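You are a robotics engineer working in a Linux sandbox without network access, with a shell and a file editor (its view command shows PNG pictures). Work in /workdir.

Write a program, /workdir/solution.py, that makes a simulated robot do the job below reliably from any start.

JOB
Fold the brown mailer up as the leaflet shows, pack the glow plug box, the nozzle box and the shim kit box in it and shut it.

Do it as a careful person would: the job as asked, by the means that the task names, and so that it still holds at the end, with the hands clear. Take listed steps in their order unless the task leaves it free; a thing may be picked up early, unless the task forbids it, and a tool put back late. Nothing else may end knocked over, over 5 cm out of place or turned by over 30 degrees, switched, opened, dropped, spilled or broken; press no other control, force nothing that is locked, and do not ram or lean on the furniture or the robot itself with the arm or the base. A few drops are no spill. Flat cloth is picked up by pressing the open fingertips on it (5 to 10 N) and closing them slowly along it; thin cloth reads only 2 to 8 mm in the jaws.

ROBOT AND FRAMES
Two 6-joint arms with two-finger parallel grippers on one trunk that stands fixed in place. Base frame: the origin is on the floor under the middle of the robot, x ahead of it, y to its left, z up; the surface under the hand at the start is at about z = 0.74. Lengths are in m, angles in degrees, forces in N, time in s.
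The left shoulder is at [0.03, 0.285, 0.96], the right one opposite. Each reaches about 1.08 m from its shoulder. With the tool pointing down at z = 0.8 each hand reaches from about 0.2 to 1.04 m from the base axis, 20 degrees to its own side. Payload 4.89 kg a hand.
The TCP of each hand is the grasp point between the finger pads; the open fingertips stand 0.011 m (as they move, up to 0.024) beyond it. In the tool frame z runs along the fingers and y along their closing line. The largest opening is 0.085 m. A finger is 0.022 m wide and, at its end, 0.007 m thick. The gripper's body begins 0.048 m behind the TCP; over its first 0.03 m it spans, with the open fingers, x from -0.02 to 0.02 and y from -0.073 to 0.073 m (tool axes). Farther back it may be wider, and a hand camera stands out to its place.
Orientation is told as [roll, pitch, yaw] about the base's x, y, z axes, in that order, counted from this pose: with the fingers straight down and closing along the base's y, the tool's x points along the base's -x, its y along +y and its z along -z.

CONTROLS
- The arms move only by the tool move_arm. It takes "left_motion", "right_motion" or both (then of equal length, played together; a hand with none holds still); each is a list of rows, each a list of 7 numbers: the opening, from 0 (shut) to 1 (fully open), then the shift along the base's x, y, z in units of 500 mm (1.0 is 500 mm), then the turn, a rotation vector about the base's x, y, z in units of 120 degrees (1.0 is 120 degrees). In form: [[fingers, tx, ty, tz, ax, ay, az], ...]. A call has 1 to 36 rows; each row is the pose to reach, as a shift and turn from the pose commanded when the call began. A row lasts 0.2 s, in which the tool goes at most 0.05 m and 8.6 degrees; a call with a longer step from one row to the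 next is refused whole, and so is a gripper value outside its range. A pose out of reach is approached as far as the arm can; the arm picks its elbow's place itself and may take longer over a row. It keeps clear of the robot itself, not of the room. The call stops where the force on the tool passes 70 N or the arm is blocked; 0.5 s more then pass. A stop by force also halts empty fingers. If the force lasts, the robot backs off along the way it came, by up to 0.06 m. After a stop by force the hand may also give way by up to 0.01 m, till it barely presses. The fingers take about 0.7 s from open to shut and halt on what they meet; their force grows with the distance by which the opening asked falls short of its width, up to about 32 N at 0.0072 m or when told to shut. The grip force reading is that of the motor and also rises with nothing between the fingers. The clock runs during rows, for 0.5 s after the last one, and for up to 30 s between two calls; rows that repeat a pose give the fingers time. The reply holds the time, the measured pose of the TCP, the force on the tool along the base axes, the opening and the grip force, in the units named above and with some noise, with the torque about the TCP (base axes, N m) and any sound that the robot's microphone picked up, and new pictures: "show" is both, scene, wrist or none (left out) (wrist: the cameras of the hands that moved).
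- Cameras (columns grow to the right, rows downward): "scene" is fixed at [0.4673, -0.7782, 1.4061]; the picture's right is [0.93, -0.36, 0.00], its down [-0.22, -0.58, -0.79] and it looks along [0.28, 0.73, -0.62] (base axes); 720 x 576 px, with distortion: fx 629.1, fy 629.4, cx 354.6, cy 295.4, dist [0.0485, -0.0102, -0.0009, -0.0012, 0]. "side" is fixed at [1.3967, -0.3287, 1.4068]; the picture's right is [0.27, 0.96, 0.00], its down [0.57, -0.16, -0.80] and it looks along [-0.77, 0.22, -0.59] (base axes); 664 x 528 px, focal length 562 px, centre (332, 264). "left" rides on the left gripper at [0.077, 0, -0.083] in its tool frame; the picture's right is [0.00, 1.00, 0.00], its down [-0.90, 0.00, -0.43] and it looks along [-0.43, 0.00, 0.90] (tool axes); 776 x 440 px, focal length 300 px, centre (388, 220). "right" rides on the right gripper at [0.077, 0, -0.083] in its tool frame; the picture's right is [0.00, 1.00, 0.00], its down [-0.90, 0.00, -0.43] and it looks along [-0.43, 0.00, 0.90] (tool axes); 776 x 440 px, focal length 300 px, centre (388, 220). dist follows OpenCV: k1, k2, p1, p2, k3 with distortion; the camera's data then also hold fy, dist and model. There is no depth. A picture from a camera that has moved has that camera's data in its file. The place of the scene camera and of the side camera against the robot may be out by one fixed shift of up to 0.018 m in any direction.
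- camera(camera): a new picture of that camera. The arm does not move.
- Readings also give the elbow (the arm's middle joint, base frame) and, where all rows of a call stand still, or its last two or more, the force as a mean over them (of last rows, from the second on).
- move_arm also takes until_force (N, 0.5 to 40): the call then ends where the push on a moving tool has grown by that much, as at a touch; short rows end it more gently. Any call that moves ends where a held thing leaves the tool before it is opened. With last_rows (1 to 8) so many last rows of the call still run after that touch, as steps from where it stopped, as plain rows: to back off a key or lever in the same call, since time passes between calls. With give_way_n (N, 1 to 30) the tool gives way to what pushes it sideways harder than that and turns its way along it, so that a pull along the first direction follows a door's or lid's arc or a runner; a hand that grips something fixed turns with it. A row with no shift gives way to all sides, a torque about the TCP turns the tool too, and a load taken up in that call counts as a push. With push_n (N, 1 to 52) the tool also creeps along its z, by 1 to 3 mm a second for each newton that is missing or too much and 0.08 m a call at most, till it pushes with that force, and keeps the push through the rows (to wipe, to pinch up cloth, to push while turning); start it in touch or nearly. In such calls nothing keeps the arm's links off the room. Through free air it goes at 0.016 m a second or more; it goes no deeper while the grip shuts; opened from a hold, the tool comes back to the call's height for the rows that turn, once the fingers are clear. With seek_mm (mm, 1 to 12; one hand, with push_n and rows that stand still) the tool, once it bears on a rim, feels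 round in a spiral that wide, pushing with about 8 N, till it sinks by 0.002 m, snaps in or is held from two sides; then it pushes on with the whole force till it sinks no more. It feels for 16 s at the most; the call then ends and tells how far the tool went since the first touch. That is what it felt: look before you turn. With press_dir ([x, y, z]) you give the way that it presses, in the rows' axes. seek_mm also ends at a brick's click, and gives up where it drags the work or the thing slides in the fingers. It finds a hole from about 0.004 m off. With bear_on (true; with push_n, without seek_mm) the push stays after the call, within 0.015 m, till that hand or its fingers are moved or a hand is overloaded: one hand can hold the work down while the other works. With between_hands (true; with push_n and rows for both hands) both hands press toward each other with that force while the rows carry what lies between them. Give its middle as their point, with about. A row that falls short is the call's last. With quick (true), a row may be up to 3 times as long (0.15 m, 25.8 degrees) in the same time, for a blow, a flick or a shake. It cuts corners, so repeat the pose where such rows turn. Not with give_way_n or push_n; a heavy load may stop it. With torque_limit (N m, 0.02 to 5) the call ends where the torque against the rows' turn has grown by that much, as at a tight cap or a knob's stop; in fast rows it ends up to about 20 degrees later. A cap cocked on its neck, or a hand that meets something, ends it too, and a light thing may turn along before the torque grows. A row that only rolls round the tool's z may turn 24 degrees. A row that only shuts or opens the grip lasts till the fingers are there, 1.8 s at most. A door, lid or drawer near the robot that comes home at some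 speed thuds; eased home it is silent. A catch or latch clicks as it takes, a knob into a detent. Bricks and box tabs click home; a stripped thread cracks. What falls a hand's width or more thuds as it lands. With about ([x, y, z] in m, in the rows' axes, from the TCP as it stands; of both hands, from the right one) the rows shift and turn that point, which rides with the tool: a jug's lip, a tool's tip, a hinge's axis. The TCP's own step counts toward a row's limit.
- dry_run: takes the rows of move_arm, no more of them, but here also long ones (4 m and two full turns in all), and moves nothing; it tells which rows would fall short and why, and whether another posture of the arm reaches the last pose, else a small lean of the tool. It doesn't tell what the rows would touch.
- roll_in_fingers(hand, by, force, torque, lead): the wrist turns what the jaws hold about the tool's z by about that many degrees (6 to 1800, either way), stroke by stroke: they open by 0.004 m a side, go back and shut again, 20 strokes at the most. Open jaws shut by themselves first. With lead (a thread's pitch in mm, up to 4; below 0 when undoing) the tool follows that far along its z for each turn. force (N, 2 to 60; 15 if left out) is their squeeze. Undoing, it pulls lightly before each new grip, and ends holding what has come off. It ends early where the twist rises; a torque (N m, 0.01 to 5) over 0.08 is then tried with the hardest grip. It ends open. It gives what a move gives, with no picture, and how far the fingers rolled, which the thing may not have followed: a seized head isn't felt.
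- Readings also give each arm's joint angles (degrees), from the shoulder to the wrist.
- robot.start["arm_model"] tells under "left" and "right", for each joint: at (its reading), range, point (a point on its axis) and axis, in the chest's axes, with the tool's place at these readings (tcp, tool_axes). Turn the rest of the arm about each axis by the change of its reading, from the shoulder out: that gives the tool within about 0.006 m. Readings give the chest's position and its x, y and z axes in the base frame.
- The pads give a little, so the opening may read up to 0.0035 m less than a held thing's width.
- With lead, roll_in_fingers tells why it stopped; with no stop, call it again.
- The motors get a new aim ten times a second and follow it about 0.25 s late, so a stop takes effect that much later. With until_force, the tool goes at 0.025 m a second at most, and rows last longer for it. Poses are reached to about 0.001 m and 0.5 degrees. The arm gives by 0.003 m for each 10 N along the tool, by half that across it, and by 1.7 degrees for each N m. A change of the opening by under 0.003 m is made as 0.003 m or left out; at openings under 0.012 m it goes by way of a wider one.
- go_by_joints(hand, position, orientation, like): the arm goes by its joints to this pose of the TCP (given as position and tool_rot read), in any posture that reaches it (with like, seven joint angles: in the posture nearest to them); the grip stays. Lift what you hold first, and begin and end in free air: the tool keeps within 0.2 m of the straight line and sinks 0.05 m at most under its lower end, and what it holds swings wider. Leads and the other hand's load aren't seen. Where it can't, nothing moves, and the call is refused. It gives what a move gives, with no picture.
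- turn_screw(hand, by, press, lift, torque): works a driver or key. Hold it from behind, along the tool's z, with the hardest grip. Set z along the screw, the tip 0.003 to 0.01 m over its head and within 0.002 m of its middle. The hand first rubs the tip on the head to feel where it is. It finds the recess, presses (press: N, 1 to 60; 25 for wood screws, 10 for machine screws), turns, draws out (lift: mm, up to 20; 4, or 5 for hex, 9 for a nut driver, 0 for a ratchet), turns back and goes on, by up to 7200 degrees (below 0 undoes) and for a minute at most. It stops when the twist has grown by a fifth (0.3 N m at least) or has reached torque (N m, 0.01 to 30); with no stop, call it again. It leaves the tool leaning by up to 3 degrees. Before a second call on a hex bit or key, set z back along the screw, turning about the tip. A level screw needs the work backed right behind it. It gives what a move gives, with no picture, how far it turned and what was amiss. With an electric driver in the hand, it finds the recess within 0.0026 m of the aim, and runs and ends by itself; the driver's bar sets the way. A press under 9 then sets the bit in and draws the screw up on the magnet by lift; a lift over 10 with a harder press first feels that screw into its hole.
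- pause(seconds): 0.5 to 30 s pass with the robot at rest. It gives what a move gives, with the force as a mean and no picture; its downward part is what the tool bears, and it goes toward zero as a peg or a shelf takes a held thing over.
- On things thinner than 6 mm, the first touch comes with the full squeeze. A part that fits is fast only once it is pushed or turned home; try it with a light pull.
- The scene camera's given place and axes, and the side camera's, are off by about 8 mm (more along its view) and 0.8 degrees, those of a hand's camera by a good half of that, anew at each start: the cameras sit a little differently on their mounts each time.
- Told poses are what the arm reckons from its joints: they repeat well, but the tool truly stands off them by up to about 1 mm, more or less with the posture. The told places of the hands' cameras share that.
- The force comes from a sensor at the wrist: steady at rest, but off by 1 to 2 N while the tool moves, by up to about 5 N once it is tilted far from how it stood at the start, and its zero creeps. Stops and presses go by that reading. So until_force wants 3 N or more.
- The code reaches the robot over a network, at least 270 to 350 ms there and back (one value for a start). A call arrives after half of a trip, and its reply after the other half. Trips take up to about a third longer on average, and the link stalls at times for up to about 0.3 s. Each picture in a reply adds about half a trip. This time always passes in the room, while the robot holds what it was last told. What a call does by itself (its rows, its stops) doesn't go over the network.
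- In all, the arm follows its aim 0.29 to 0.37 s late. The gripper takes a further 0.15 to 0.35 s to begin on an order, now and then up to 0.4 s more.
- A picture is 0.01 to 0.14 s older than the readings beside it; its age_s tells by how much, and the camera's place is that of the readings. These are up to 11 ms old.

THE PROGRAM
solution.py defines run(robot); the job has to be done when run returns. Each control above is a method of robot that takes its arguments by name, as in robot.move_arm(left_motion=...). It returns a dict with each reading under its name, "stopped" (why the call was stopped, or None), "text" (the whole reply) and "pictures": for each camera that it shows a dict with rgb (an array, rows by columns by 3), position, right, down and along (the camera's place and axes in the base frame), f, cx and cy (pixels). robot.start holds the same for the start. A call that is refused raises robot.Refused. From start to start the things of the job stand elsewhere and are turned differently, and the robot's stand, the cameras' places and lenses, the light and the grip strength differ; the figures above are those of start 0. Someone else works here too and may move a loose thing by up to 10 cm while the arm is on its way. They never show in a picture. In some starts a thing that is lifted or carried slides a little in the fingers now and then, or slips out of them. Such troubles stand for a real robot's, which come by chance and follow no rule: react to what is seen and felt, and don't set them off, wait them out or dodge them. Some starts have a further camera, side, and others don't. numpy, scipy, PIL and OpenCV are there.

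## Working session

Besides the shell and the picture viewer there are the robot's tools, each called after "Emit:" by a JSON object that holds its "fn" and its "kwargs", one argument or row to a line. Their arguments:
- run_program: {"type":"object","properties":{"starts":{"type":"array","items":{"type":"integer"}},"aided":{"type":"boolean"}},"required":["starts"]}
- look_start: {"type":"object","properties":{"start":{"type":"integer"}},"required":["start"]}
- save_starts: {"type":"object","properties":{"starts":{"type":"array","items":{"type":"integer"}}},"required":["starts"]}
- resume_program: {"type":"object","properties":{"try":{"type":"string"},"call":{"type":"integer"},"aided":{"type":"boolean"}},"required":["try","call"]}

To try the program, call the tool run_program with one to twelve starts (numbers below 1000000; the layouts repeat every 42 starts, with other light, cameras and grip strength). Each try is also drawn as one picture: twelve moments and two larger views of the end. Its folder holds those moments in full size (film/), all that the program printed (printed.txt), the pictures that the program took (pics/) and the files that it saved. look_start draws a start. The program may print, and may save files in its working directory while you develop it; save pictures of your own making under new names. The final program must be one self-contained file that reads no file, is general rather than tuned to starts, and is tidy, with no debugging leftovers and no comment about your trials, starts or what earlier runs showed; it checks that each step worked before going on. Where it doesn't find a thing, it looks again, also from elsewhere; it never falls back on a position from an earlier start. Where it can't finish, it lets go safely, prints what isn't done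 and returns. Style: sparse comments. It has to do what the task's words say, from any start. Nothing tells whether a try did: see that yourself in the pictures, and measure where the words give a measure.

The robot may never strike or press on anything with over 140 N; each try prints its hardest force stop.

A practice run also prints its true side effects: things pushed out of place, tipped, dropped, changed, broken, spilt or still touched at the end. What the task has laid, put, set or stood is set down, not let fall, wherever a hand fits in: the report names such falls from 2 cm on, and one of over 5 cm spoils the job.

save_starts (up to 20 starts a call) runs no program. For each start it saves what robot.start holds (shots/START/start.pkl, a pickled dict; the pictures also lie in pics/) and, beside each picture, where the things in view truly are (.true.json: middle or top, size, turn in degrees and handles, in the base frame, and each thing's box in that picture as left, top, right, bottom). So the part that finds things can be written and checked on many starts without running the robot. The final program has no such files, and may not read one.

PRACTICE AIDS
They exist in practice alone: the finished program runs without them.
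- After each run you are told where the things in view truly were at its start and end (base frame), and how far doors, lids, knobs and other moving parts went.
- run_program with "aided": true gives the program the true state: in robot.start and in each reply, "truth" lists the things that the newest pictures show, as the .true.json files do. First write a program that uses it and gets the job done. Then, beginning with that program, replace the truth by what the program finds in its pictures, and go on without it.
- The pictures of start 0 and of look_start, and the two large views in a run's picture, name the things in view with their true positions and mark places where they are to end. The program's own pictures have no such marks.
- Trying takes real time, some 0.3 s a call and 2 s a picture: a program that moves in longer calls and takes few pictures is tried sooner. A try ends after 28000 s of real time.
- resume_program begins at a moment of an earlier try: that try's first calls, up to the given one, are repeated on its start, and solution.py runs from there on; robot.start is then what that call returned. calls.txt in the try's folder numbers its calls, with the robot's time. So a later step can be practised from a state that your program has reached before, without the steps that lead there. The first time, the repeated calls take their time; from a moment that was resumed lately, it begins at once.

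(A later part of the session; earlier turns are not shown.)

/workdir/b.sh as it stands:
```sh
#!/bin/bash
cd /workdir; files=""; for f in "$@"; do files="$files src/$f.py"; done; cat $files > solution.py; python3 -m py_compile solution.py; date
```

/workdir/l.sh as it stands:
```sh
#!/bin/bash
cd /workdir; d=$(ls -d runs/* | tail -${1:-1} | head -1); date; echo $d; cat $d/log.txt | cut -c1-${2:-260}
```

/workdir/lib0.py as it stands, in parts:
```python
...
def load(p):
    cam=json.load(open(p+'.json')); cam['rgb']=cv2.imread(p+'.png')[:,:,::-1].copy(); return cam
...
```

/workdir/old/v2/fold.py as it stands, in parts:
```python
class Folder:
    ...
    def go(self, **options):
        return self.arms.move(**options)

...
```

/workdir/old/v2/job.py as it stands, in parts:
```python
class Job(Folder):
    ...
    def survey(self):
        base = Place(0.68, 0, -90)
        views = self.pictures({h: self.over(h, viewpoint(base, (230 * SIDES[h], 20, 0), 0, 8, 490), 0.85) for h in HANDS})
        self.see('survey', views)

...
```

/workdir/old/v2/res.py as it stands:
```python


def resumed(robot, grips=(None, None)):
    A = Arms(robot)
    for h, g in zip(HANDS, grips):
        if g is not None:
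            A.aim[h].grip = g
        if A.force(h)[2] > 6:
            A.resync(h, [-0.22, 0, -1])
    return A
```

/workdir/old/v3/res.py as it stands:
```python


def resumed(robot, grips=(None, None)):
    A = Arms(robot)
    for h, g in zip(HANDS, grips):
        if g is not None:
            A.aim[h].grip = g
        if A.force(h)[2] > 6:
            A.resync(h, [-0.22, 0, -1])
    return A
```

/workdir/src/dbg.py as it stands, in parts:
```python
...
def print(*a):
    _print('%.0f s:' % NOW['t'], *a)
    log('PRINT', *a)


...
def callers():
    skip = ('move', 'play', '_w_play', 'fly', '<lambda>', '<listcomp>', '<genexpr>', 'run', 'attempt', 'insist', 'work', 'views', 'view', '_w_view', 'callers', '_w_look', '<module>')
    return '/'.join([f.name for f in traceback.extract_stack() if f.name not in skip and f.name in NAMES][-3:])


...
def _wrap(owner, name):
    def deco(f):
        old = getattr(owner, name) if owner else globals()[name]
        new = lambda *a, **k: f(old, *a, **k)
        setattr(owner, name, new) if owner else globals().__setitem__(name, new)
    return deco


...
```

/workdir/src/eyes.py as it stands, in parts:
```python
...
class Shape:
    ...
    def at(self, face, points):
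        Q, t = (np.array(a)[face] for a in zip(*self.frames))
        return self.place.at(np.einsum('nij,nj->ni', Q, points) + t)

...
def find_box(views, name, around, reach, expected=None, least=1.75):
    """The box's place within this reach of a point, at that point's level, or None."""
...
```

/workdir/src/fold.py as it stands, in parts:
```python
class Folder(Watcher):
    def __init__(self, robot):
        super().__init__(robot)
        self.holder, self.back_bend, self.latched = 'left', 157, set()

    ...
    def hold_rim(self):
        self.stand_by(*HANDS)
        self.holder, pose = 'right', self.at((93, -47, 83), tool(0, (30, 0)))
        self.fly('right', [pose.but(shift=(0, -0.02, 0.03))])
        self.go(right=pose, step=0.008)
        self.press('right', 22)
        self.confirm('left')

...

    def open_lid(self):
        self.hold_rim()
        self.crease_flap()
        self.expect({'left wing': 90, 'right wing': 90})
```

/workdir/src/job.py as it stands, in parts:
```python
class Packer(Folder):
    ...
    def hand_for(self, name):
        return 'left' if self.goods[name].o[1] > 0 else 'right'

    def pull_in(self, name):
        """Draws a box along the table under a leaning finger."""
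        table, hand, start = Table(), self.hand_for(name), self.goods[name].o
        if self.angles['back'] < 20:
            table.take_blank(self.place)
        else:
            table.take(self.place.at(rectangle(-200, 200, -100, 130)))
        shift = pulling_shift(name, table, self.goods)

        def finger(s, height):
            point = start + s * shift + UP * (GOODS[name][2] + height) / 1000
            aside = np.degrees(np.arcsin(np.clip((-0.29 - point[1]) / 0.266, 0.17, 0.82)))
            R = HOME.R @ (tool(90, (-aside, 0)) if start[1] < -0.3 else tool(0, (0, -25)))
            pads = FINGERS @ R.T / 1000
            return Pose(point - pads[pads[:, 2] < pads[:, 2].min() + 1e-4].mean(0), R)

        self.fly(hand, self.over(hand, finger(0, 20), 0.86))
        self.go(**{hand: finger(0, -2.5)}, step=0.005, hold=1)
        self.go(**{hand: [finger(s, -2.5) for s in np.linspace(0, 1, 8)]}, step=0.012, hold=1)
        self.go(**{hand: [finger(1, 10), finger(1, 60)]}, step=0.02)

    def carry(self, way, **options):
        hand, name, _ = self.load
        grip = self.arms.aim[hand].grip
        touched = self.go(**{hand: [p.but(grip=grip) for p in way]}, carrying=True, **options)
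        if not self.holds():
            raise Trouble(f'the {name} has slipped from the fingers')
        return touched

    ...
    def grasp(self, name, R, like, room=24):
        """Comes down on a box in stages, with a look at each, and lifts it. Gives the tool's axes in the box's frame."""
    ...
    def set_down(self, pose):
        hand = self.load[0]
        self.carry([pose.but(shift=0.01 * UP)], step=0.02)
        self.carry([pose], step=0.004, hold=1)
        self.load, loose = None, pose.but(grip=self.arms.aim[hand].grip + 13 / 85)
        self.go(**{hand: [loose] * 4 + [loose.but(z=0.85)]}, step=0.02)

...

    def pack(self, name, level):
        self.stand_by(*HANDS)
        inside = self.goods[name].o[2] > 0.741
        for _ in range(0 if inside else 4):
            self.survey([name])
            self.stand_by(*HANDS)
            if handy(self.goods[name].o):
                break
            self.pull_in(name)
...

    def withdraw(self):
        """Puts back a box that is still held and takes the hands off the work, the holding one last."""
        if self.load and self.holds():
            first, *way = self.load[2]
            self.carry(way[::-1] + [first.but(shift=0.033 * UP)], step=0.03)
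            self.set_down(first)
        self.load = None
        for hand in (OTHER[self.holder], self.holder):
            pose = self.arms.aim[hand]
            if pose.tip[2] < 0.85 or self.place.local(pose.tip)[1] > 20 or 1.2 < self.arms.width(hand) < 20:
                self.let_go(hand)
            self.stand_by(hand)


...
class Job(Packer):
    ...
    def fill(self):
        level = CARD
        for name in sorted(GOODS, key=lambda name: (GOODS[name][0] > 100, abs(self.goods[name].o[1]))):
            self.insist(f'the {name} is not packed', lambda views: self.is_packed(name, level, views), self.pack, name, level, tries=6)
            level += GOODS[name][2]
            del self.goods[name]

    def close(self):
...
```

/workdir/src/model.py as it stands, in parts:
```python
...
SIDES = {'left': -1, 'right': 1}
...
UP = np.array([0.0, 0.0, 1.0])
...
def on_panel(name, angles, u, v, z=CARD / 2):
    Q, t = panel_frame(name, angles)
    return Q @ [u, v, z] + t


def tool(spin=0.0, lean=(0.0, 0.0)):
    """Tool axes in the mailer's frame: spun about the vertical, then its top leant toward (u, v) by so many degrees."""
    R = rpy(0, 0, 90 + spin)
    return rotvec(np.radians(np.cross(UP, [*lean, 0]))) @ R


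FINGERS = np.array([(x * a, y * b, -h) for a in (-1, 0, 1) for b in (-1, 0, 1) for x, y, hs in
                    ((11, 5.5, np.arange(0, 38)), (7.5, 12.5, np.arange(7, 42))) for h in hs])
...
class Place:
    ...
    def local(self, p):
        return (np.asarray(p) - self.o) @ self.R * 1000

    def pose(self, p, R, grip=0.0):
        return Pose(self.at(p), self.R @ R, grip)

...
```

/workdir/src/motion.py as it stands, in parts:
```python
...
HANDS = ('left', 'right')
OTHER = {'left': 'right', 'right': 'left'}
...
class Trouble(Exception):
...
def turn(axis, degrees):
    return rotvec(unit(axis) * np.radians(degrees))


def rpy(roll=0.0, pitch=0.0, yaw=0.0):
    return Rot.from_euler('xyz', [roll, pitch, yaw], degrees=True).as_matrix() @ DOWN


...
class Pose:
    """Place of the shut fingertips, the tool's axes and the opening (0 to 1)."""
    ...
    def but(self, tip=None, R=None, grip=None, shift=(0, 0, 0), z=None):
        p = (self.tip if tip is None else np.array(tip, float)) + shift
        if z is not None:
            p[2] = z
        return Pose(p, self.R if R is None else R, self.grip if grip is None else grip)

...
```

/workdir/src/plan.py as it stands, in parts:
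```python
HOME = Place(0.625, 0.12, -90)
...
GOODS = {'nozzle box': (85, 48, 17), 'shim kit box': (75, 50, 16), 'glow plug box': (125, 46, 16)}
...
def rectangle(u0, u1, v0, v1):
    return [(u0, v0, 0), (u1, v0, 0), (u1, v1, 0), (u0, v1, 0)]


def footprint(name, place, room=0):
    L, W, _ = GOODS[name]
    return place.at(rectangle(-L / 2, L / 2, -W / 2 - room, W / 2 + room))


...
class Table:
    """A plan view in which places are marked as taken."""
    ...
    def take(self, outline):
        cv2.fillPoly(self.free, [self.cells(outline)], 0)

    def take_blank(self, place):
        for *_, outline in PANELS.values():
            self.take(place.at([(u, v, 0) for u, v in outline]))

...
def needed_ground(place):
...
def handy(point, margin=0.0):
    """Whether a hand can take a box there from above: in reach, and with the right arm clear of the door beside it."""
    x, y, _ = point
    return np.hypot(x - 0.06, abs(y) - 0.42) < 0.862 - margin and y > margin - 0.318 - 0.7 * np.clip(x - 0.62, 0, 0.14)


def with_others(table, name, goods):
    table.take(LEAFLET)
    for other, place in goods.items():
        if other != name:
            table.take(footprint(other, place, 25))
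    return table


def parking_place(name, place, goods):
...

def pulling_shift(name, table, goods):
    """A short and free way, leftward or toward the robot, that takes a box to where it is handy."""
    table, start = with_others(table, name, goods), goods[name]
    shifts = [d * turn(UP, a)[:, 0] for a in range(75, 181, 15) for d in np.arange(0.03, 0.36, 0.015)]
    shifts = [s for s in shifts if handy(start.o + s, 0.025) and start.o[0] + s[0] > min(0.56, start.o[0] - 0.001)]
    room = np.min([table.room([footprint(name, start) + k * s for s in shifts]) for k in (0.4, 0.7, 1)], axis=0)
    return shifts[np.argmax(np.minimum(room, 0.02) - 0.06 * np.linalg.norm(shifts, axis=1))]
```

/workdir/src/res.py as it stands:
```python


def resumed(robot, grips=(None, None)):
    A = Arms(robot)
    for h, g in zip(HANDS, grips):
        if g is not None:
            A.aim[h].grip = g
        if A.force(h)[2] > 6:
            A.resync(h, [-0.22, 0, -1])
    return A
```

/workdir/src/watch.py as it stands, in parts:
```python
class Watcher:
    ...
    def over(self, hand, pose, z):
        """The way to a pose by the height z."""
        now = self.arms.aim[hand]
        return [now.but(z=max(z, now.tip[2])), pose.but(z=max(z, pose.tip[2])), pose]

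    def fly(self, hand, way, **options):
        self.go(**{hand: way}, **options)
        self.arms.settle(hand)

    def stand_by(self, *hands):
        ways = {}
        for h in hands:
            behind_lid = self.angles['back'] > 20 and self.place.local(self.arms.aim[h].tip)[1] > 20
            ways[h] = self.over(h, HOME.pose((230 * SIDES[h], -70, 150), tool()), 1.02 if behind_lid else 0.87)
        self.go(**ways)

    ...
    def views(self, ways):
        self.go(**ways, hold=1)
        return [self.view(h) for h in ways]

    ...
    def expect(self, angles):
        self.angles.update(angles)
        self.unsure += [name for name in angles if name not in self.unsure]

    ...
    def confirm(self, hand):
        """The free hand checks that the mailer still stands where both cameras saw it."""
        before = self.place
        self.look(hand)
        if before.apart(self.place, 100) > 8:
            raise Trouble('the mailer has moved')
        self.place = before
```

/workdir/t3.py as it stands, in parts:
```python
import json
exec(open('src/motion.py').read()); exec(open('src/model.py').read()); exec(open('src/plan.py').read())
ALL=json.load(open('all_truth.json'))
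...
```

View /workdir/runs/041_start46/film.png

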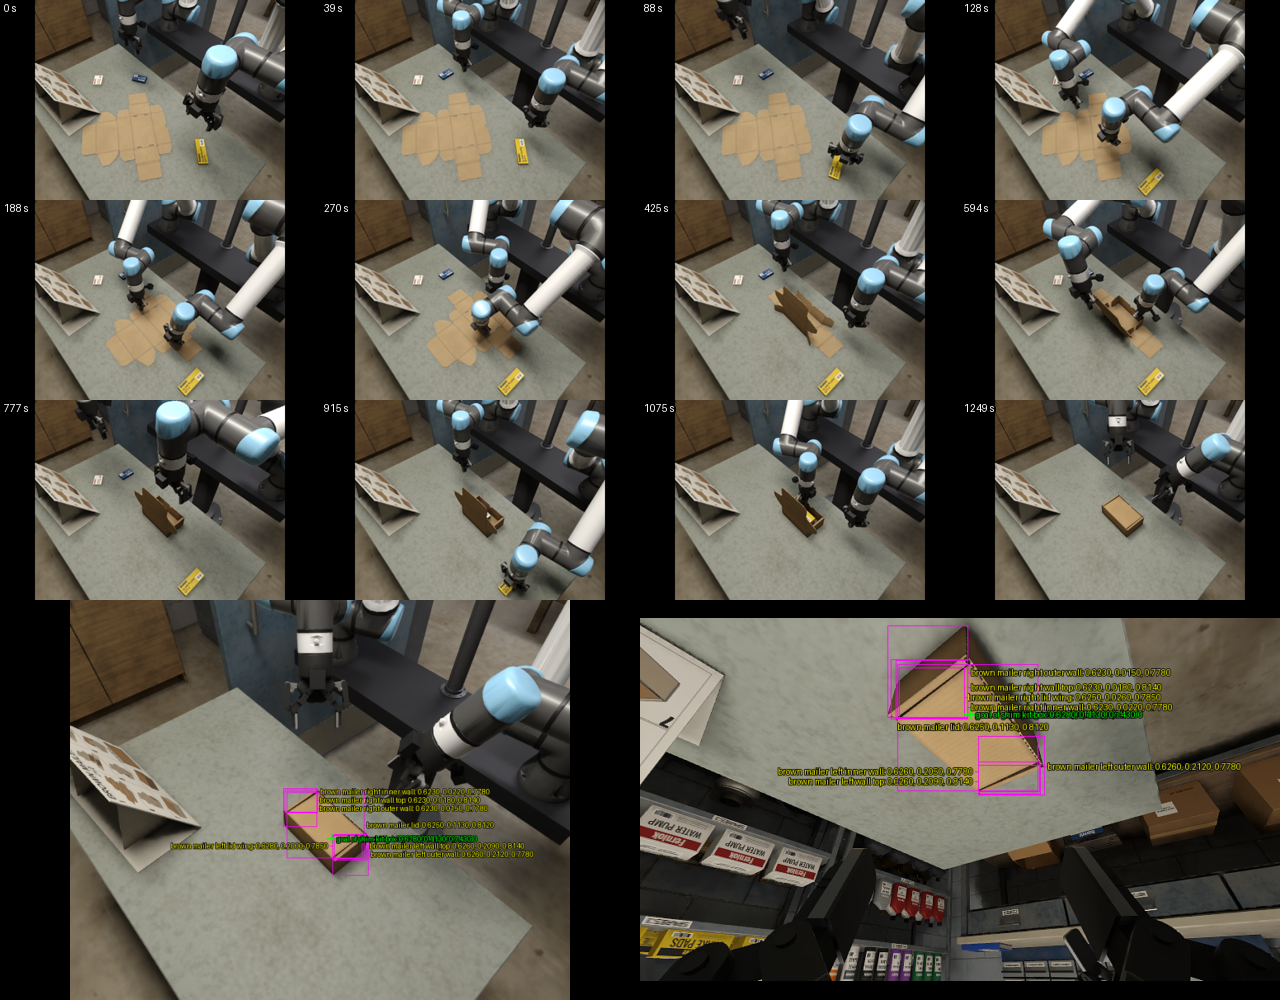

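```bash
cd /workdir && grep -E "grasp|carry|set_down" runs/041_start46/moves.txt | sed -e 's/bring_home\///; s/fill\///' | cut -c1-150 | awk '($1>55 && $1<105) || ($1>905 && $1<1050)' | grep -v "w70\|w69"; grep -E "^ *(28|29|30|31|368|369|370)\b" runs/041_start46/calls.txt | cut -c1-200
```

```text
  61 #28 park/grasp L[-166.8 -257.9    2.2] F[ 0.5 -0.4  2. ] w45.5
  63 #29 park/grasp/carry L[-166.4 -258.4   34.7] F[ 0.4 -0.3 -1.2] w45.5
  65 #30 park/carry L[-285.5 -173.4   35.2] F[ 0.3 -0.1  0.2] w42.1 STOP:stopped in row 7 (left hand): the held thing left the tool; the commanded pos
  98 #44 park/grasp L[-230.7 -215.7    2.1] F[ 0.1 -0.2  0.6] w45.5
  99 #45 park/grasp/carry L[-230.8 -215.8   35.3] F[ 0.3  0.3 -1.8] w45.5
 101 #46 park/carry L[-293.7 -167.1   34.7] F[ 0.3  0.2 -1.5] w45.5
 103 #47 park/set_down/carry L[-293.8 -166.9   12.3] F[-0.   0.4 -0.8] w45.5
 915 #368 pack/grasp L[-323.9  124.7    2.4] F[ 1.2 -1.8  1.9] w45.5
 917 #369 pack/grasp/carry L[-323.7  124.6   34.9] F[ 0.7 -0.6 -2. ] w45.5
 920 #370 pack/carry L[-251.5  -16.7   44.6] F[ 0.7 -0.4  0. ] w40.3 STOP:stopped in row 13 (left hand): the held thing left the tool; the commanded p
 957 #388 pack/grasp L[-267.6   14.7    2. ] F[ 0.9 -0.6  0.2] w45.5
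 958 #389 pack/grasp/carry L[-267.6   14.9   35.2] F[ 0.3 -0.3 -1.8] w45.5
 960 #390 pack/carry L[-245.1  -29.3   44.6] F[ 0.7 -0.2 -0.3] w42.1 STOP:stopped in row 5 (left hand): the held thing left the tool; the commanded po
1028 #423 pack/grasp L[-214.7  -70.7    2.2] F[ 1.  -1.4  0.8] w45.5
1030 #424 pack/grasp/carry L[-215.   -71.    34.8] F[ 0.8 -0.8 -1.9] w45.5
1032 #425 pack/carry L[-244.4  -30.1   44.7] F[ 0.3 -1.2 -1.8] w45.5
1042 #429 pack/carry L[  0.8 -10.2 100. ] F[ 0.1 -0.7 -1.5] w45.5
1045 #430 pack/carry L[  0.8 -10.1  52.6] F[ 0.9 -0.9 -1.3] w45.5
1046 #431 pack/set_down/carry L[  0.9 -10.2  47.3] F[ 0.7 -0.8 -1.4] w45.5
1048 #432 pack/set_down/carry L[  0.9 -10.2  38.3] F[ 0.4 -1.3 -0.8] w45.5
28 61.0 s move_arm
29 62.7 s move_arm
30 65.1 s move_arm
31 67.7 s move_arm
368 915.0 s move_arm
369 916.7 s move_arm
370 920.1 s move_arm
```

```bash
cd /workdir && cat t5.py | head -50; grep -h "hold_rim\|shut" runs/041_start5[0-4]/moves.txt | grep -v "look\|stand_by" | awk '{$1="";print}' | grep -E "close/shut |shut/press" | sed -e 's/close\///; s/ r\[.*//' | cut -c1-75 | awk '{a[NR%13]=a[NR%13] " |" $0} END{for(i=0;i<13;i++) print a[i]}' | cut -c1-330 | head -0; grep "/shut " runs/041_start5[03]/moves.txt | sed -e 's/ r\[.*//' | cut -c15-130
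```

```text
import json,numpy as np
exec(''.join(open('src/%s.py'%f).read() for f in 'motion model plan'.split()))
A=json.load(open('all_truth.json'))
for k in range(42):
    T=A[str(k)]; m=Place(*T['brown mailer']['centre'][:2],T['brown mailer']['yaw']); G={n:Place(*T[n]['centre'][:2],T[n]['yaw']) for n in GOODS}
    s=''
    for _ in range(6):
        gr=needed_ground(m); w=[n for n,p in G.items() if gr.room([footprint(n,p)])[0]<.009]
        if not w: break
        n=w[0]
        if handy(G[n].o):
            G[n]=parking_place(n,m,G); s+=' park %s(%.2f,%.2f,%d) r%.0f'%(n[0],*G[n].o[:2],G[n].yaw,1000*gr.room([footprint(n,G[n])])[0])
        else:
            t=Table(); t.take_blank(m); d=pulling_shift(n,t,G); G[n]=Place(*(G[n].o+d)[:2],G[n].yaw); s+=' PULL %s%s r%.0f'%(n[0],d[:2].round(2),1000*t.room([footprint(n,G[n])])[0])
    for n in sorted(GOODS,key=lambda n:(GOODS[n][0]>100,abs(G[n].o[1]))):
        if not handy(G[n].o):
            t=Table(); t.take(HOME.at(rectangle(-200,200,-100,130))); d=pulling_shift(n,t,G); s+=' | pull %s%s->%s'%(n[0],G[n].o[:2].round(2),(G[n].o+d)[:2].round(2))
        del G[n]
    print(k,s)
50/moves.txt: 979 #402 close/shut L[ -0.2  95.3 234.7] F[0.  0.4 1.9] w55.6
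50/moves.txt: 981 #403 close/shut L[ -0.5  75.1 200. ] F[-0.2  0.9  2.4] w55.1
50/moves.txt: 985 #404 close/shut L[ -0.4  35.8 169.5] F[-0.8  1.5  5. ] w55.6
50/moves.txt: 989 #405 close/shut L[ -0.7   5.3 139. ] F[ 0.3 -0.3  3.6] w48.1
50/moves.txt: 992 #406 close/shut L[ -0.6 -16.4 111.9] F[-1.   0.4  1.8] w48.9
50/moves.txt: 994 #407 close/shut L[ -0.7 -24.8  95.6] F[-0.2 -1.1  3.1] w43.7
50/moves.txt: 997 #408 close/shut L[ -0.3 -37.5  85.3] F[0.  0.6 5.1] w55.1
50/moves.txt: 999 #409 close/shut R[122.8 -60.7 100.2] F[ 0.9 -0.  -0.3] w0.0
50/moves.txt:1001 #410 close/shut L[ -0.5 -40.9  73.3] F[-0.4  0.4  3.2] w55.1
50/moves.txt:1006 #412 close/shut L[ -0.2 -43.7 131.5] F[ 0.5  0.7 -0.8] w54.9
53/moves.txt:1002 #399 close/shut L[  0.4  95.7 236.3] F[ 0.8 -0.9 -1. ] w54.7
53/moves.txt:1003 #400 close/shut L[ -0.3  96.8 235.3] F[ 0.9 -0.5 -1. ] w54.7
53/moves.txt:1005 #401 close/shut L[  0.3  77.  200.2] F[ 1.  -0.2 -0.7] w54.7
53/moves.txt:1009 #402 close/shut L[ -0.2  36.5 169.6] F[ 0.9 -0.2  1.9] w55.1
53/moves.txt:1013 #403 close/shut L[ -0.2   6.2 139.6] F[ 1.8 -2.1  2.7] w48.3
53/moves.txt:1016 #404 close/shut L[ -0.3 -16.2 111.8] F[ 1.4 -1.5  1.6] w49.3
53/moves.txt:1019 #405 close/shut L[ -0.5 -24.3  94.5] F[ 1.4 -5.1  2.4] w43.9
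53/moves.txt:1022 #406 close/shut L[  0.  -35.9  85.6] F[2.1 1.3 4.1] w53.7
53/moves.txt:1023 #407 close/shut R[123.  -60.9 100.7] F[-1.2 -0.8  0.4] w0.0
53/moves.txt:1025 #408 close/shut L[ -0.5 -40.1  73.6] F[ 1.5 -2.4  1.7] w56.1
53/moves.txt:1030 #410 close/shut L[ -0.5 -43.5 129.9] F[ 1.7 -1.2 -1.2] w55.8
```

```bash
cd /workdir && python3 - <<'E'
s=open('src/plan.py').read()
old=s[s.index("def pulling_shift("):]
new='''def pulling_shift(name, table, goods, good):
    """A short and free way that takes a box to a good place."""
    table, start = with_others(table, name, goods), goods[name]
    shifts = [d * turn(UP, a)[:, 0] for a in range(75, 286, 15) for d in np.arange(0.03, 0.36, 0.015)]
    shifts = [s for s in shifts if good(start.o + s, 0.025) and start.o[0] + s[0] > min(0.56, start.o[0] - 0.001)]
    if not shifts:
        raise Trouble(f'there is no room for the {name}')
    room = np.min([table.room([footprint(name, start) + k * s for s in shifts]) for k in (0.4, 0.7, 1)], axis=0)
    return shifts[np.argmax(np.minimum(room, 0.02) - 0.06 * np.linalg.norm(shifts, axis=1))]
'''
open('src/plan.py','w').write(s.replace(old,new))

s=open('src/job.py').read()
old=s[s.index("    def pull_in("):s.index("    def carry(")]
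new='''    def crowded(self, point, margin=0.0):
        """Whether the standing lid or a wall leaves the hand no room there."""
        u, v, _ = self.place.local(point) / 1000
        return self.angles['back'] > 20 and abs(u) < (0.235 if v > -0.03 else 0.18) + margin and v > -0.135 - margin

    def can_take(self, point, margin=0.0):
        return handy(point, margin) and not self.crowded(point, margin)

    def pull_in(self, name):
        """Draws a box along the table under a leaning finger, to where a hand can take it."""
        table, hand, start = Table(), self.hand_for(name), self.goods[name].o
        if self.angles['back'] < 20:
            table.take_blank(self.place)
        else:
            table.take(self.place.at(rectangle(-115, 115, -70, 130)))
        shift, side = pulling_shift(name, table, self.goods, self.can_take), SIDES[hand]

        def finger(s, height):
            point = start + s * shift + UP * (GOODS[name][2] + height) / 1000
            if start[1] < -0.3:
                R = tool(90, (-np.degrees(np.arcsin(np.clip((-0.29 - point[1]) / 0.266, 0.17, 0.82))), 0))
            elif self.crowded(start) and self.place.local(start)[1] > -60:
                R = tool(90, (40 * side, 0))
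            else:
                R = tool(0, (0, -25))
            pads = FINGERS @ (HOME.R @ R).T / 1000
            return Pose(point - pads[pads[:, 2] < pads[:, 2].min() + 1e-4].mean(0), HOME.R @ R)

        above = finger(0, 20)
        self.fly(hand, self.over(hand, above.but(shift=-0.1 * above.R[:, 2]), 0.86) + [above])
        self.go(**{hand: finger(0, -2.5)}, step=0.005, hold=1)
        self.go(**{hand: [finger(s, -2.5) for s in np.linspace(0, 1, 8)]}, step=0.012, hold=1)
        self.go(**{hand: [finger(1, 10), finger(1, 60)]}, step=0.02)

'''
s=s.replace(old,new)
open('src/job.py','w').write(s)
E
grep -n "hand_for" -A1 src/job.py | head; cat > t6.py <<'E'
import json,numpy as np
exec(''.join(open('src/%s.py'%f).read() for f in 'motion model plan'.split()))
A=json.load(open('all_truth.json'))
P=[]
for k in range(42):
    T=A[str(k)]; m=Place(*T['brown mailer']['centre'][:2],T['brown mailer']['yaw']); G={n:Place(*T[n]['centre'][:2],T[n]['yaw']) for n in GOODS}
    s=''
    for _ in range(6):
        gr=needed_ground(m); w=[n for n,p in G.items() if gr.room([footprint(n,p)])[0]<.009]
        if not w: break
        n=w[0]
        if handy(G[n].o): G[n]=parking_place(n,m,G)
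        else:
            t=Table(); t.take_blank(m); d=pulling_shift(n,t,G,handy); G[n]=Place(*(G[n].o+d)[:2],G[n].yaw); print(k,'PULL',n,d.round(2))
    for n in GOODS: P.append((*HOME.local(G[n].o)[:2].round().astype(int).tolist(),k,n[0]))
print(sorted(P,key=lambda p:abs(p[0]))[:30])
E
python3 t6.py
```

```text
8:    def hand_for(self, name):
9-        return 'left' if self.goods[name].o[1] > 0 else 'right'
--
21:        table, hand, start = Table(), self.hand_for(name), self.goods[name].o
22-        if self.angles['back'] < 20:
--
59:        hand, W = self.hand_for(name), GOODS[name][1]
60-        for height, leeway in ((70, 40), (28, 16), (2, 12)):
--
108:        hand = self.hand_for(name)
13 PULL glow plug box [-0.08  0.04  0.  ]
39 PULL glow plug box [-0.03  0.03  0.  ]
[(-290, 135, 0, 'g'), (-290, 145, 2, 'g'), (-290, 145, 3, 'g'), (-290, 145, 8, 'g'), (-290, 145, 10, 'g'), (-290, 135, 11, 'g'), (-290, 135, 12, 'g'), (-290, 135, 16, 'g'), (-290, 145, 22, 'g'), (-290, 145, 28, 'g'), (-290, 135, 29, 'g'), (-290, 145, 31, 'g'), (-290, 145, 34, 'g'), (-290, 145, 35, 'g'), (-290, 145, 38, 'g'), (299, 260, 8, 's'), (-310, 145, 1, 'g'), (310, 95, 6, 'n'), (-310, 125, 14, 'g'), (-310, 125, 15, 'g'), (-310, 125, 32, 'g'), (-310, 145, 33, 'g'), (-320, 125, 4, 'g'), (-320, 145, 5, 'g'), (-320, 155, 6, 'g'), (-320, 145, 7, 'g'), (-320, 145, 9, 'g'), (-320, 145, 13, 'g'), (-320, 125, 17, 'g'), (-320, 175, 18, 'g')]
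```

```bash
cd /workdir && python3 - <<'E'
s=open('src/job.py').read()
old=s[s.index("    def pack("):s.index("    def withdraw(")]
new='''    def seek(self, name):
        """Finds a box on the table and sees to it that a hand can take it."""
        for _ in range(4):
            self.survey([name])
            self.stand_by(*HANDS)
            if self.can_take(self.goods[name].o):
                return
            if np.all(np.abs(self.place.local(self.goods[name].o)[:2]) < (100, 60)):
                raise Trouble(f'the {name} lies awry in the mailer')
            self.pull_in(name)
        raise Trouble(f'the {name} is out of reach')

    def pack(self, name, level):
        self.stand_by(*HANDS)
        inside = self.goods[name].o[2] > 0.741
        if not inside:
            self.seek(name)
        hand = self.hand_for(name)
        R = tool(90 * SIDES[hand]) if GOODS[name][0] > 100 else tool(0, (0, -8))
        in_box = self.berth(name, level).R.T @ self.place.R @ R
        self.grasp(name, in_box, rpy(0, 0, -20) + self.place.R @ R, 12 if inside else 24)
        lifted = self.arms.aim[hand]
        u, v, _ = self.place.local(lifted.tip)
        s, way = np.sign(u), [lifted.but(z=0.84)]
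        if abs(u) > 200:
            way = [lifted.but(tip=self.place.at((s * max(abs(u), 250), v, 35))), self.at((s * 245, -30, 45), R)]
            self.carry(way, step=0.03)
            self.load[2].extend([lifted, *way])
            self.confirm(OTHER[hand])
            self.stand_by(OTHER[hand])
            way = [self.at((s * 180, -20, 96), R), self.at((s * 80, -14, 96), R)]
        goal = self.berth(name, level).pose((0, 0, 2), in_box)
        way.append(goal.but(z=0.836))
        self.carry(way, step=0.03, hold=1)
        self.load[2].extend(way)
        if self.carry([goal.but(shift=0.015 * UP)], step=0.005, until_force=5):
            raise Trouble(f'the {name} does not go in')
        self.set_down(goal)
        self.go(**{hand: self.at((SIDES[hand] * 30, -40, 115), R, self.arms.aim[hand].grip)})

    def is_packed(self, name, level, views):
        berth = self.berth(name, level)
        seen = find_box(views, name, berth.o, (0.04, 0.07), berth)
        self.goods[name] = seen or Place(0, 0, 0)
        if seen is None:
            return False
        u, v, _ = self.place.local(footprint(name, seen)).T
        return np.abs(u).max() < 80 and v.min() > -46 and np.abs(berth.local(seen.o)).max() < 18

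'''
s=s.replace(old,new)
s=s.replace("shift, side = pulling_shift(name, table, self.goods, self.can_take), SIDES[hand]","shift, (u, v, _) = pulling_shift(name, table, self.goods, self.can_take), self.place.local(start)")
s=s.replace("""            elif self.crowded(start) and self.place.local(start)[1] > -60:
                R = tool(90, (40 * side, 0))""","""            elif self.crowded(start) and v > -60:
                R = tool(90, (40 * np.sign(u), 0))""")
open('src/job.py','w').write(s)
E
cat > mkres.py <<'E'
# mkres.py run call -> src/res.py with restore(robot)
import sys,json,glob
run,call=sys.argv[1],int(sys.argv[2])
V=[json.loads(l) for l in open('runs/%s/views.jsonl'%run)]
nxt=[v for v in V if v['n']>call][0]
cam={v['hand']:(v['cast'],v['mount']) for v in V if v['n']<=nxt['n']}
open('src/res.py','w').write('''

def restore(robot):
    job = Job(robot)
    for h, (cast, mount) in %r.items():
        job.cameras[h].cast, job.cameras[h].mount = np.array(cast), np.array(mount)
    job.place, job.angles, job.latched = Place(*%r), %r, set(HANDS)
    job.goods = {k: Place(*p) for k, p in %r.items()}
    return job
'''%(cam,nxt['place'],nxt['angles'],nxt['goods']))
print(nxt['n'],nxt['tag'],nxt['unsure'])
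E
grep -E "LOOK|BOX" runs/041_start52/log.txt | tail -28 | cut -c1-140
```

```text
 542 LOOK v214 hold_front/confirm/look (627,114,270.0) 0.83 err[ 0.6  1.  -0.3] 
 607 LOOK v241 fold_tray/look (625,117,270.6) 0.77 err[ 0.2  0.9 -0.1] back=89.2 Lo=90.0/89.6 Lt=90.0/94.5 Li=90.0
 627 BOX v250 fill/pack/grasp nozz (820,-203,105.7) 0.95+1.00 err[-1.6  0.  -0.3]
 629 BOX v252 fill/pack/grasp nozz (820,-203,105.7) 0.96+1.00 err[-1.9  0.3 -0.3]
 632 BOX v254 fill/pack/grasp nozz (821,-203,105.7) 0.76+1.00 err[-2.3  0.1 -0.3]
 643 LOOK v259 pack/confirm/look (625,116,270.5) 0.78 err[ 1.   1.  -0.5] 
 668 LOOK v270 fill/look (625,117,270.6) 0.76 err[ 0.1  0.8 -0.2] 
 668 BOX v270 fill/is_packed nozz (629,117,360.1) 0.91+0.91 err[-1.8  0.7  0.1]
 684 BOX v278 fill/pack/grasp shim (737,-374,148.0) 0.82+1.00 err[ 1.4 -1.1 -0. ]
 686 BOX v280 fill/pack/grasp shim (737,-374,148.0) 0.63+1.00 err[ 1.5 -1.1  0. ]
 689 BOX v282 fill/pack/grasp shim (737,-374,148.0) 0.41+0.89 err[ 1.6 -1.2  0. ]
 700 LOOK v287 pack/confirm/look (625,116,270.5) 0.77 err[ 0.8  0.9 -0.5] 
 724 LOOK v298 fill/look (625,117,270.6) 0.74 err[ 0.1  0.8 -0.2] 
 724 BOX v298 fill/is_packed shim (629,117,0.5) 0.97+1.00 err[ 0.7 -0.6 -0.5]
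 741 BOX v307 fill/pack/grasp glow (773,410,-0.2) 1.00+1.00 err[ 1.   1.  -0.2]
 743 BOX v309 fill/pack/grasp glow (774,410,-0.2) 1.00+1.00 err[ 2.   1.  -0.2]
 746 BOX v311 fill/pack/grasp glow (774,410,-0.2) 0.88+1.00 err[ 2.2  1.  -0.2]
 758 LOOK v316 pack/confirm/look (625,117,270.7) 0.75 err[ 0.1  0.8 -0.3] 
 782 LOOK v327 fill/look (625,117,270.5) 0.77 err[ 0.   0.6 -0.2] 
 782 BOX v327 fill/is_packed glow (615,118,90.8) 0.95+1.00 err[ 0.5  0.7 -0.2]
 801 LOOK v335 hold_front/confirm/look (625,116,270.7) 0.74 err[0.9 1.  0.1] 
 833 LOOK v347 close/look (625,117,270.6) 0.74 err[-0.3  0.7 -0. ] Lw=90.2/90.6
 852 LOOK v355 hold_front/confirm/look (626,117,270.5) 0.81 err[0.  1.6 0.2] 
 885 LOOK v367 close/look (625,117,270.4) 0.68 err[ 0.1  1.1 -0.1] Rw=92.1/93.6
 899 LOOK v374 hold_rim/confirm/look (625,116,270.2) 0.70 err[1.1 1.2 0.2] 
 919 LOOK v380 shut/confirm/look (625,116,270.1) 0.59 err[1.4 1.5 0.1] lid=-4.7/-6.0 flap=51.1/52.7
 919 LOOK v380 shut/confirm/look (625,116,270.1) 0.60 err[1.4 1.5 0.1] lid=-4.7/-6.0 flap=51.1/52.7
 964 LOOK v397 close/look (623,113,269.8) 0.84 err[-0.7  1.3 -0.2] lid=95.1/91.4 flap=90.0 Lw=90.0/90.5 Rw=90.0/93.6
```

```bash
cd /workdir && for L in 15 25 35 45 55; do echo L=$L; python3 t4.py 10 "
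F.angles.update({'front':90,'back':89,'lid':$L,'flap':62})
F.open_lid()
" 2>&1 | cut -c1-200 | tail -4; done; python3 t4.py 10 "
F.angles.update({'front':90,'back':89})
W['place']=HOME
for p in ((-190,145),(190,145),(-170,-20),(160,-10),(60,-120),(200,200),(-100,170)):
    W['goods']['glow plug box']=Place(*HOME.at((*p,0))[:2],0); F.goods=dict(W['goods']); print(p); F.pack('glow plug box',36); F.withdraw()
" | cut -c1-200
```

```text
L=15
time 26.5 calls 9
L=25
time 27.1 calls 9
L=35
time 27.5 calls 9
6 open_lid/crease_flap 15: left LIM4:275 16: left LIM4:278 left w2/table -19 left w1/table -4 left fore/table -7
7 open_lid/crease_flap 3: left LIM4:273 left w2/table -15 left w1/table -0 left fore/table -3 7: left LIM4:273 left w2/table -15 left w1/table -0 left fore/table -3 8: left 
L=45
time 27.9 calls 9
6 open_lid/crease_flap 15: left LIM4:287 left w2/table -12 left w1/table 2 left fore/table -1 17: left LIM4:292 left w2/table -86 left w1/table -71 left fore/table -74
7 open_lid/crease_flap 3: left LIM4:287 left w2/table -74 left w1/table -60 left fore/table -63 7: left LIM4:287 left w2/table -74 left w1/table -60 left fore/table -63 8: l
8 open_lid/crease_flap 3: left LIM4:276 left w2/table -28 left w1/table -13 left fore/table -16
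L=55
time 28.3 calls 9
6 open_lid/crease_flap 15: left LIM4:295 left w2/table -8 left w1/table 5 left fore/table 2 19: left LIM4:302 left link/table -2 left cyl/table -60 left w2/table -148 left w
7 open_lid/crease_flap 3: left LIM4:297 left cyl/table -41 left w2/table -130 left w1/table -117 left fore/table -120 7: left LIM4:297 left cyl/table -41 left w2/table -130 
8 open_lid/crease_flap 3: left LIM4:286 left w2/table -73 left w1/table -59 left fore/table -62 7: left LIM4:269 left w2/table 2
(-190, 145)
   pull glow plug box [0.77, 0.31, 0.74] [0.019, 0.072, 0.0]
   set glow plug box [0.615, 0.12, 0.776]
(190, 145)
   pull glow plug box [0.77, -0.07, 0.74] [-0.13, -0.075, 0.0]
   set glow plug box [0.615, 0.12, 0.776]
(-170, -20)
   pull glow plug box [0.605, 0.29, 0.74] [-0.012, 0.043, 0.0]
   set glow plug box [0.615, 0.12, 0.776]
(160, -10)
   pull glow plug box [0.615, -0.04, 0.74] [-0.03, -0.052, 0.0]
   set glow plug box [0.615, 0.12, 0.776]
(60, -120)
   pull glow plug box [0.505, 0.06, 0.74] [-0.0, -0.255, 0.0]
   set glow plug box [0.615, 0.12, 0.776]
(200, 200)
   pull glow plug box [0.825, -0.08, 0.74] [-0.261, -0.07, 0.0]
   set glow plug box [0.615, 0.12, 0.776]
(-100, 170)
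   pull glow plug box [0.795, 0.22, 0.74] [0.0, 0.165, 0.0]
   set glow plug box [0.615, 0.12, 0.776]
time 453.4999999999989 calls 175
106 pack/seek/pull_in 15: arms 12 19: arms 8 23: arms 14 29: arms 19
107 pack/seek/pull_in 3: arms 10
108 seek/survey/overviews 3: arms 5 7: arms 2
```

```bash
cd /workdir && python3 - <<'E'
s=open('src/plan.py').read()
s=s.replace("""if good(start.o + s, 0.025) and start.o[0] + s[0] > min(0.56, start.o[0] - 0.001)]""","""if good(start.o + s, 0.025) and (start.o + s)[1] * start.o[1] > 0
              and (start.o + s)[0] > min(0.56, start.o[0] - 0.001)]""")
open('src/plan.py','w').write(s)
s=open('src/fold.py').read()
old=s[s.index("    def open_lid("):]
new='''    def open_lid(self):
        """Lifts a half shut lid by the flap's edge and bends it back."""
        def lift(lid, depth=22, gap=0):
            R = tool(-90, (0, -55))
            edge = on_panel('flap', {'back': 89, 'lid': lid, 'flap': flap}, 0, 305)
            return self.at(edge + depth * R[:, 2] - (13 + gap) * np.cross([1, 0, 0], R[:, 2]), R)

        self.hold_rim()
        lid, flap = self.angles['lid'], self.angles['flap']
        if lid + flap > 140:
            raise Trouble('the flap is stuck')
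        self.expect({'lid': 0, 'flap': flap, 'left wing': 90, 'right wing': 90})
        self.fly('left', self.over('left', lift(lid, -30, 10), 0.95))
        self.go(left=[lift(lid, 22, 10)] + [lift(a) for a in np.arange(lid, -self.lid_bend, -5)], step=0.012, hold=2)
        self.go(left=[lift(a) for a in np.arange(10 - self.lid_bend, 20, 10)] + [lift(20, -30, 10)], step=0.02)
        self.lid_bend += 10
'''
s=s.replace(old,new).replace("self.holder, self.back_bend, self.latched = 'left', 157, set()","self.holder, self.back_bend, self.lid_bend, self.latched = 'left', 157, 40, set()")
open('src/fold.py','w').write(s)
E
for L in 15 35 55 75; do echo L=$L; python3 t4.py 10 "
F.angles.update({'front':90,'back':89,'lid':$L,'flap':62})
F.open_lid()
" 2>&1 | cut -c1-200 | tail -4; done
python3 mkres.py 041_start52 242; grep -E "^24[0-5] " runs/041_start52/calls.txt
cat > src/r2.py <<'E'


FAULT = {'nozzle box': (12, -6, 20), 'shim kit box': (22, 4, 25), 'glow plug box': (24, 5, 10)}


@_wrap(Packer, 'carry')
def _w_carry(old, self, way, **options):
    touched = old(self, way, **options)
    hand, name, _ = self.load
    if options.get('hold') == 1 and options.get('step') == 0.03 and name in FAULT:
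        du, dv, yaw = FAULT.pop(name)
        pose = self.arms.aim[hand]
        pose = pose.but(shift=self.way([du / 1000, dv / 1000, 0]), R=turn(UP, yaw) @ pose.R)
        self.go(**{hand: pose}, hold=1)
        self.go(**{hand: [pose.but(grip=pose.grip + 0.12)] * 4 + [pose] * 4})
        raise Trouble('INJECTED DROP')
    return touched


SHUTFAULT = [True]


@_wrap(Arms, 'move')
def _w_move(old, A, *a, **k):
    r = old(A, *a, **k)
    if SHUTFAULT and callers().endswith('shut') and k.get('step') == 0.008 and isinstance(k.get('left'), list):
        SHUTFAULT.pop()
        pose = A.aim['left']
        old(A, left=[pose.but(grip=1)] * 4 + [pose.but(grip=1, shift=-0.07 * pose.R[:, 2])], step=0.01)
        raise Trouble('INJECTED SHUT FAULT')
    return r


def run(robot):
    job = restore(robot)
    job.fill()
    job.close()
    print('done')
E
./b.sh motion model plan eyes watch fold job dbg res r2
```

```text
L=15
time 24.200000000000003 calls 8
L=35
time 26.000000000000004 calls 8
L=55
time 28.700000000000003 calls 9
L=75
time 30.5 calls 9
245 pack/survey/overviews []
240 606.7 s move_arm
241 607.0 s camera
242 607.5 s camera
243 613.5 s move_arm
244 616.9 s move_arm
245 617.2 s camera
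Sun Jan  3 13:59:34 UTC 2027
```

Emit:
{"fn": "resume_program", "kwargs": {
  "try": "041_start52",
  "call": 242,
  "aided": true
}}

```text
start 52: the program crashed; ended at 773 s after 91 calls; force stops 0; side effects: none; picture: runs/042_start52/film.png
truly, at the start (base frame, m): brown mailer middle [0.618, 0.0, 0.741], turned -83.0 degrees; glow plug box middle [0.819, 0.292, 0.748], turned -86.0 degrees; brown mailer inside top [0.622, 0.001, 0.743], turned -83.0 degrees; nozzle box middle [0.82, -0.201, 0.748], turned 106.0 degrees; shim kit box middle [0.736, -0.372, 0.748], turned -32.0 degrees; brown mailer left wall top middle [0.598, 0.174, 0.741], turned to 0.0 degrees (shut 90.0, open 0.0); brown mailer left outer wall middle [0.603, 0.134, 0.741], turned to -0.0 degrees (shut 90.0, open 0.0); brown mailer left inner wall middle [0.593, 0.213, 0.741], turned to 0.0 degrees (shut 90.0, open 0.0); brown mailer left front ear middle [0.513, 0.109, 0.741], turned to -0.0 degrees (shut 90.0, open 0.0); brown mailer left back ear middle [0.695, 0.13, 0.741], turned to 0.0 degrees (shut 90.0, open 0.0); brown mailer front wall middle [0.526, -0.011, 0.741], turned to -0.0 degrees (shut 90.0, open 0.0); brown mailer back wall middle [0.711, 0.011, 0.741], turned to -0.0 degrees (shut 90.0, open 0.0); brown mailer left lid wing middle [0.788, 0.135, 0.741], turned to 0.0 degrees (shut 90.0, open 0.0); brown mailer right inner wall middle [0.644, -0.212, 0.741], turned to 0.0 degrees (shut 90.0, open 0.0); brown mailer right wall top middle [0.639, -0.173, 0.741], turned to 0.0 degrees (shut 90.0, open 0.0); brown mailer lid middle [0.802, 0.022, 0.741], turned to -0.0 degrees (shut 90.0, open 0.0)
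truly, at the end (base frame, m): brown mailer middle [0.624, 0.117, 0.741], turned -89.0 degrees; glow plug box middle [0.772, 0.409, 0.748], turned 0.0 degrees; brown mailer inside top [0.628, 0.117, 0.743], turned -89.0 degrees; nozzle box middle [0.622, 0.105, 0.751], turned -160.0 degrees; shim kit box middle [0.736, -0.372, 0.748], turned -32.0 degrees; brown mailer tuck flap middle [0.682, 0.117, 0.957], turned to 1.0 degrees (shut 90.0, open 0.0); brown mailer left lid wing middle [0.68, 0.232, 0.869], turned to 0.0 degrees (shut 90.0, open 0.0); brown mailer right lid wing middle [0.683, 0.003, 0.869], turned to 0.1 degrees (shut 90.0, open 0.0); brown mailer left wall top middle [0.623, 0.212, 0.814], turned to 94.5 degrees (shut 90.0, open 0.0); brown mailer right wall top middle [0.625, 0.022, 0.814], turned to 91.7 degrees (shut 90.0, open 0.0); brown mailer lid middle [0.682, 0.117, 0.869], turned to 0.1 degrees (shut 90.0, open 0.0); brown mailer left front ear middle [0.591, 0.211, 0.777], turned to 89.5 degrees (shut 90.0, open 0.0); brown mailer right front ear middle [0.594, 0.021, 0.777], turned to 89.5 degrees (shut 90.0, open 0.0); brown mailer left outer wall middle [0.622, 0.215, 0.778], turned to 89.6 degrees (shut 90.0, open 0.0); brown mailer right outer wall middle [0.625, 0.018, 0.778], turned to 89.6 degrees (shut 90.0, open 0.0); brown mailer left inner wall middle [0.623, 0.208, 0.778], turned to 84.9 degrees (shut 90.0, open 0.0)
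truly, parts that move: brown mailer left wall top turns from 90 (shut) to 0 (open) degrees: 0 at the start, 0 to 99.2 on the way, 94.5 at the end; brown mailer left outer wall turns from 90 (shut) to 0 (open) degrees: -0 at the start, -0 to 90.2 on the way, 89.6 at the end; brown mailer left inner wall turns from 90 (shut) to 0 (open) degrees: 0 at the start, 0 to 108.5 on the way, 84.9 at the end; brown mailer left front ear turns from 90 (shut) to 0 (open) degrees: -0 at the start, -62.5 to 160.2 on the way, 89.5 at the end; brown mailer left back ear turns from 90 (shut) to 0 (open) degrees: 0 at the start, -45 to 155 on the way, 89.5 at the end; brown mailer front wall turns from 90 (shut) to 0 (open) degrees: -0 at the start, -0 to 156.6 on the way, 89.9 at the end; brown mailer back wall turns from 90 (shut) to 0 (open) degrees: -0 at the start, -0 to 153.5 on the way, 89.3 at the end; brown mailer left lid wing turns from 90 (shut) to 0 (open) degrees: 0 at the start, 0 to 0 on the way, 0 at the end
650 s: Trying again: INJECTED DROP
672 s: Trying again: the nozzle box has moved
694 s: Trying again: the nozzle box has moved
717 s: Trying again: the nozzle box has moved
739 s: Trying again: the nozzle box has moved
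761 s: Trying again: the nozzle box has moved
Traceback (most recent call last):
  File "solution.py", line 1624, in run
    job.fill()
    ~~~~~~~~^^
  File "solution.py", line 1364, in fill
    self.insist(f'the {name} is not packed', lambda views: self.is_packed(name, level, views), self.pack, name, level, tries=6)
    ~~~~~~~~~~~^^^^^^^^^^^^^^^^^^^^^^^^^^^^^^^^^^^^^^^^^^^^^^^^^^^^^^^^^^^^^^^^^^^^^^^^^^^^^^^^^^^^^^^^^^^^^^^^^^^^^^^^^^^^^^^^
  File "solution.py", line 1348, in insist
    raise Trouble(what)
<run_path>.Trouble: the nozzle box is not packed
```

```bash
cd /workdir; ./l.sh 1 170 | grep -v "confirm/look"
```

```text
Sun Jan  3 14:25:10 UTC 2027
runs/042_start52
 622 BOX v7 fill/pack/grasp nozz (820,-203,105.7) 0.93+1.00 err[-1.9  0.2 -0.3]
 625 BOX v9 fill/pack/grasp nozz (820,-203,105.7) 0.98+1.00 err[-2.   0.1 -0.3]
 627 BOX v11 fill/pack/grasp nozz (820,-203,105.7) 0.73+1.00 err[-2.2  0.2 -0.3]
 650 PRINT Trying again: INJECTED DROP
 659 LOOK v25 fill/look (625,117,270.6) 0.75 err[-0.1  0.8 -0.2] 
 659 BOX v25 fill/is_packed nozz (623,106,19.8) 0.86+0.83 err[-1.3 -0.1 -0.2]
 667 BOX v29 fill/pack/grasp nozz (624,107,20.1) 0.93+0.85 err[-2.2 -0.9  0.1]
 669 BOX v31 fill/pack/grasp nozz (624,107,20.2) 0.65+0.67 err[-2.8 -0.7  0.2]
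 672 BOX v33 fill/pack/grasp nozz None 0.41+0.53 true(622,105,-160.0) z0.751 tilt 0 VISION MISS
 672 PRINT Trying again: the nozzle box has moved
 682 LOOK v38 fill/look (625,117,270.5) 0.75 err[ 0.2  0.8 -0.3] 
 682 BOX v38 fill/is_packed nozz (623,105,19.6) 0.86+0.86 err[-1.1  0.2 -0.4]
 689 BOX v42 fill/pack/grasp nozz (624,107,20.2) 0.92+0.85 err[-2.7 -0.7  0.2]
 691 BOX v44 fill/pack/grasp nozz (624,106,20.1) 0.67+0.67 err[-2.5 -0.5  0.1]
 694 BOX v46 fill/pack/grasp nozz None 0.47+0.50 true(622,105,-160.0) z0.751 tilt 0 VISION MISS
 694 PRINT Trying again: the nozzle box has moved
 704 LOOK v51 fill/look (625,117,270.6) 0.74 err[ 0.3  1.  -0.2] 
 704 BOX v51 fill/is_packed nozz (623,105,19.7) 0.86+0.86 err[-1.2  0.3 -0.3]
 712 BOX v55 fill/pack/grasp nozz (624,106,20.2) 0.92+0.85 err[-2.5 -0.5  0.2]
 714 BOX v57 fill/pack/grasp nozz (624,107,20.1) 0.66+0.67 err[-2.7 -0.8  0.1]
 717 BOX v59 fill/pack/grasp nozz None 0.40+0.53 true(622,105,-160.0) z0.751 tilt 0 VISION MISS
 717 PRINT Trying again: the nozzle box has moved
 727 LOOK v64 fill/look (625,117,270.6) 0.75 err[ 0.2  1.  -0.2] 
 727 BOX v64 fill/is_packed nozz (623,105,19.6) 0.86+0.86 err[-1.2  0.3 -0.4]
 734 BOX v68 fill/pack/grasp nozz (624,106,20.2) 0.92+0.83 err[-2.5 -0.6  0.2]
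 736 BOX v70 fill/pack/grasp nozz (624,107,20.1) 0.66+0.67 err[-2.6 -0.8  0.1]
 739 BOX v72 fill/pack/grasp nozz None 0.42+0.51 true(622,105,-160.0) z0.751 tilt 0 VISION MISS
 739 PRINT Trying again: the nozzle box has moved
 749 LOOK v77 fill/look (625,117,270.6) 0.74 err[-0.   0.9 -0.1] 
 749 BOX v77 fill/is_packed nozz (623,105,19.7) 0.86+0.83 err[-1.2  0.1 -0.3]
 756 BOX v81 fill/pack/grasp nozz (624,106,20.1) 0.92+0.83 err[-2.2 -0.8  0.1]
 759 BOX v83 fill/pack/grasp nozz (624,107,20.1) 0.65+0.67 err[-2.7 -0.9  0.1]
 761 BOX v85 fill/pack/grasp nozz None 0.40+0.50 true(622,105,-160.0) z0.751 tilt 0 VISION MISS
 761 PRINT Trying again: the nozzle box has moved
 772 LOOK v90 fill/look (625,117,270.6) 0.74 err[ 0.1  1.  -0.2] 
 772 BOX v90 fill/is_packed nozz (623,105,19.7) 0.86+0.86 err[-1.3  0.2 -0.3]
```

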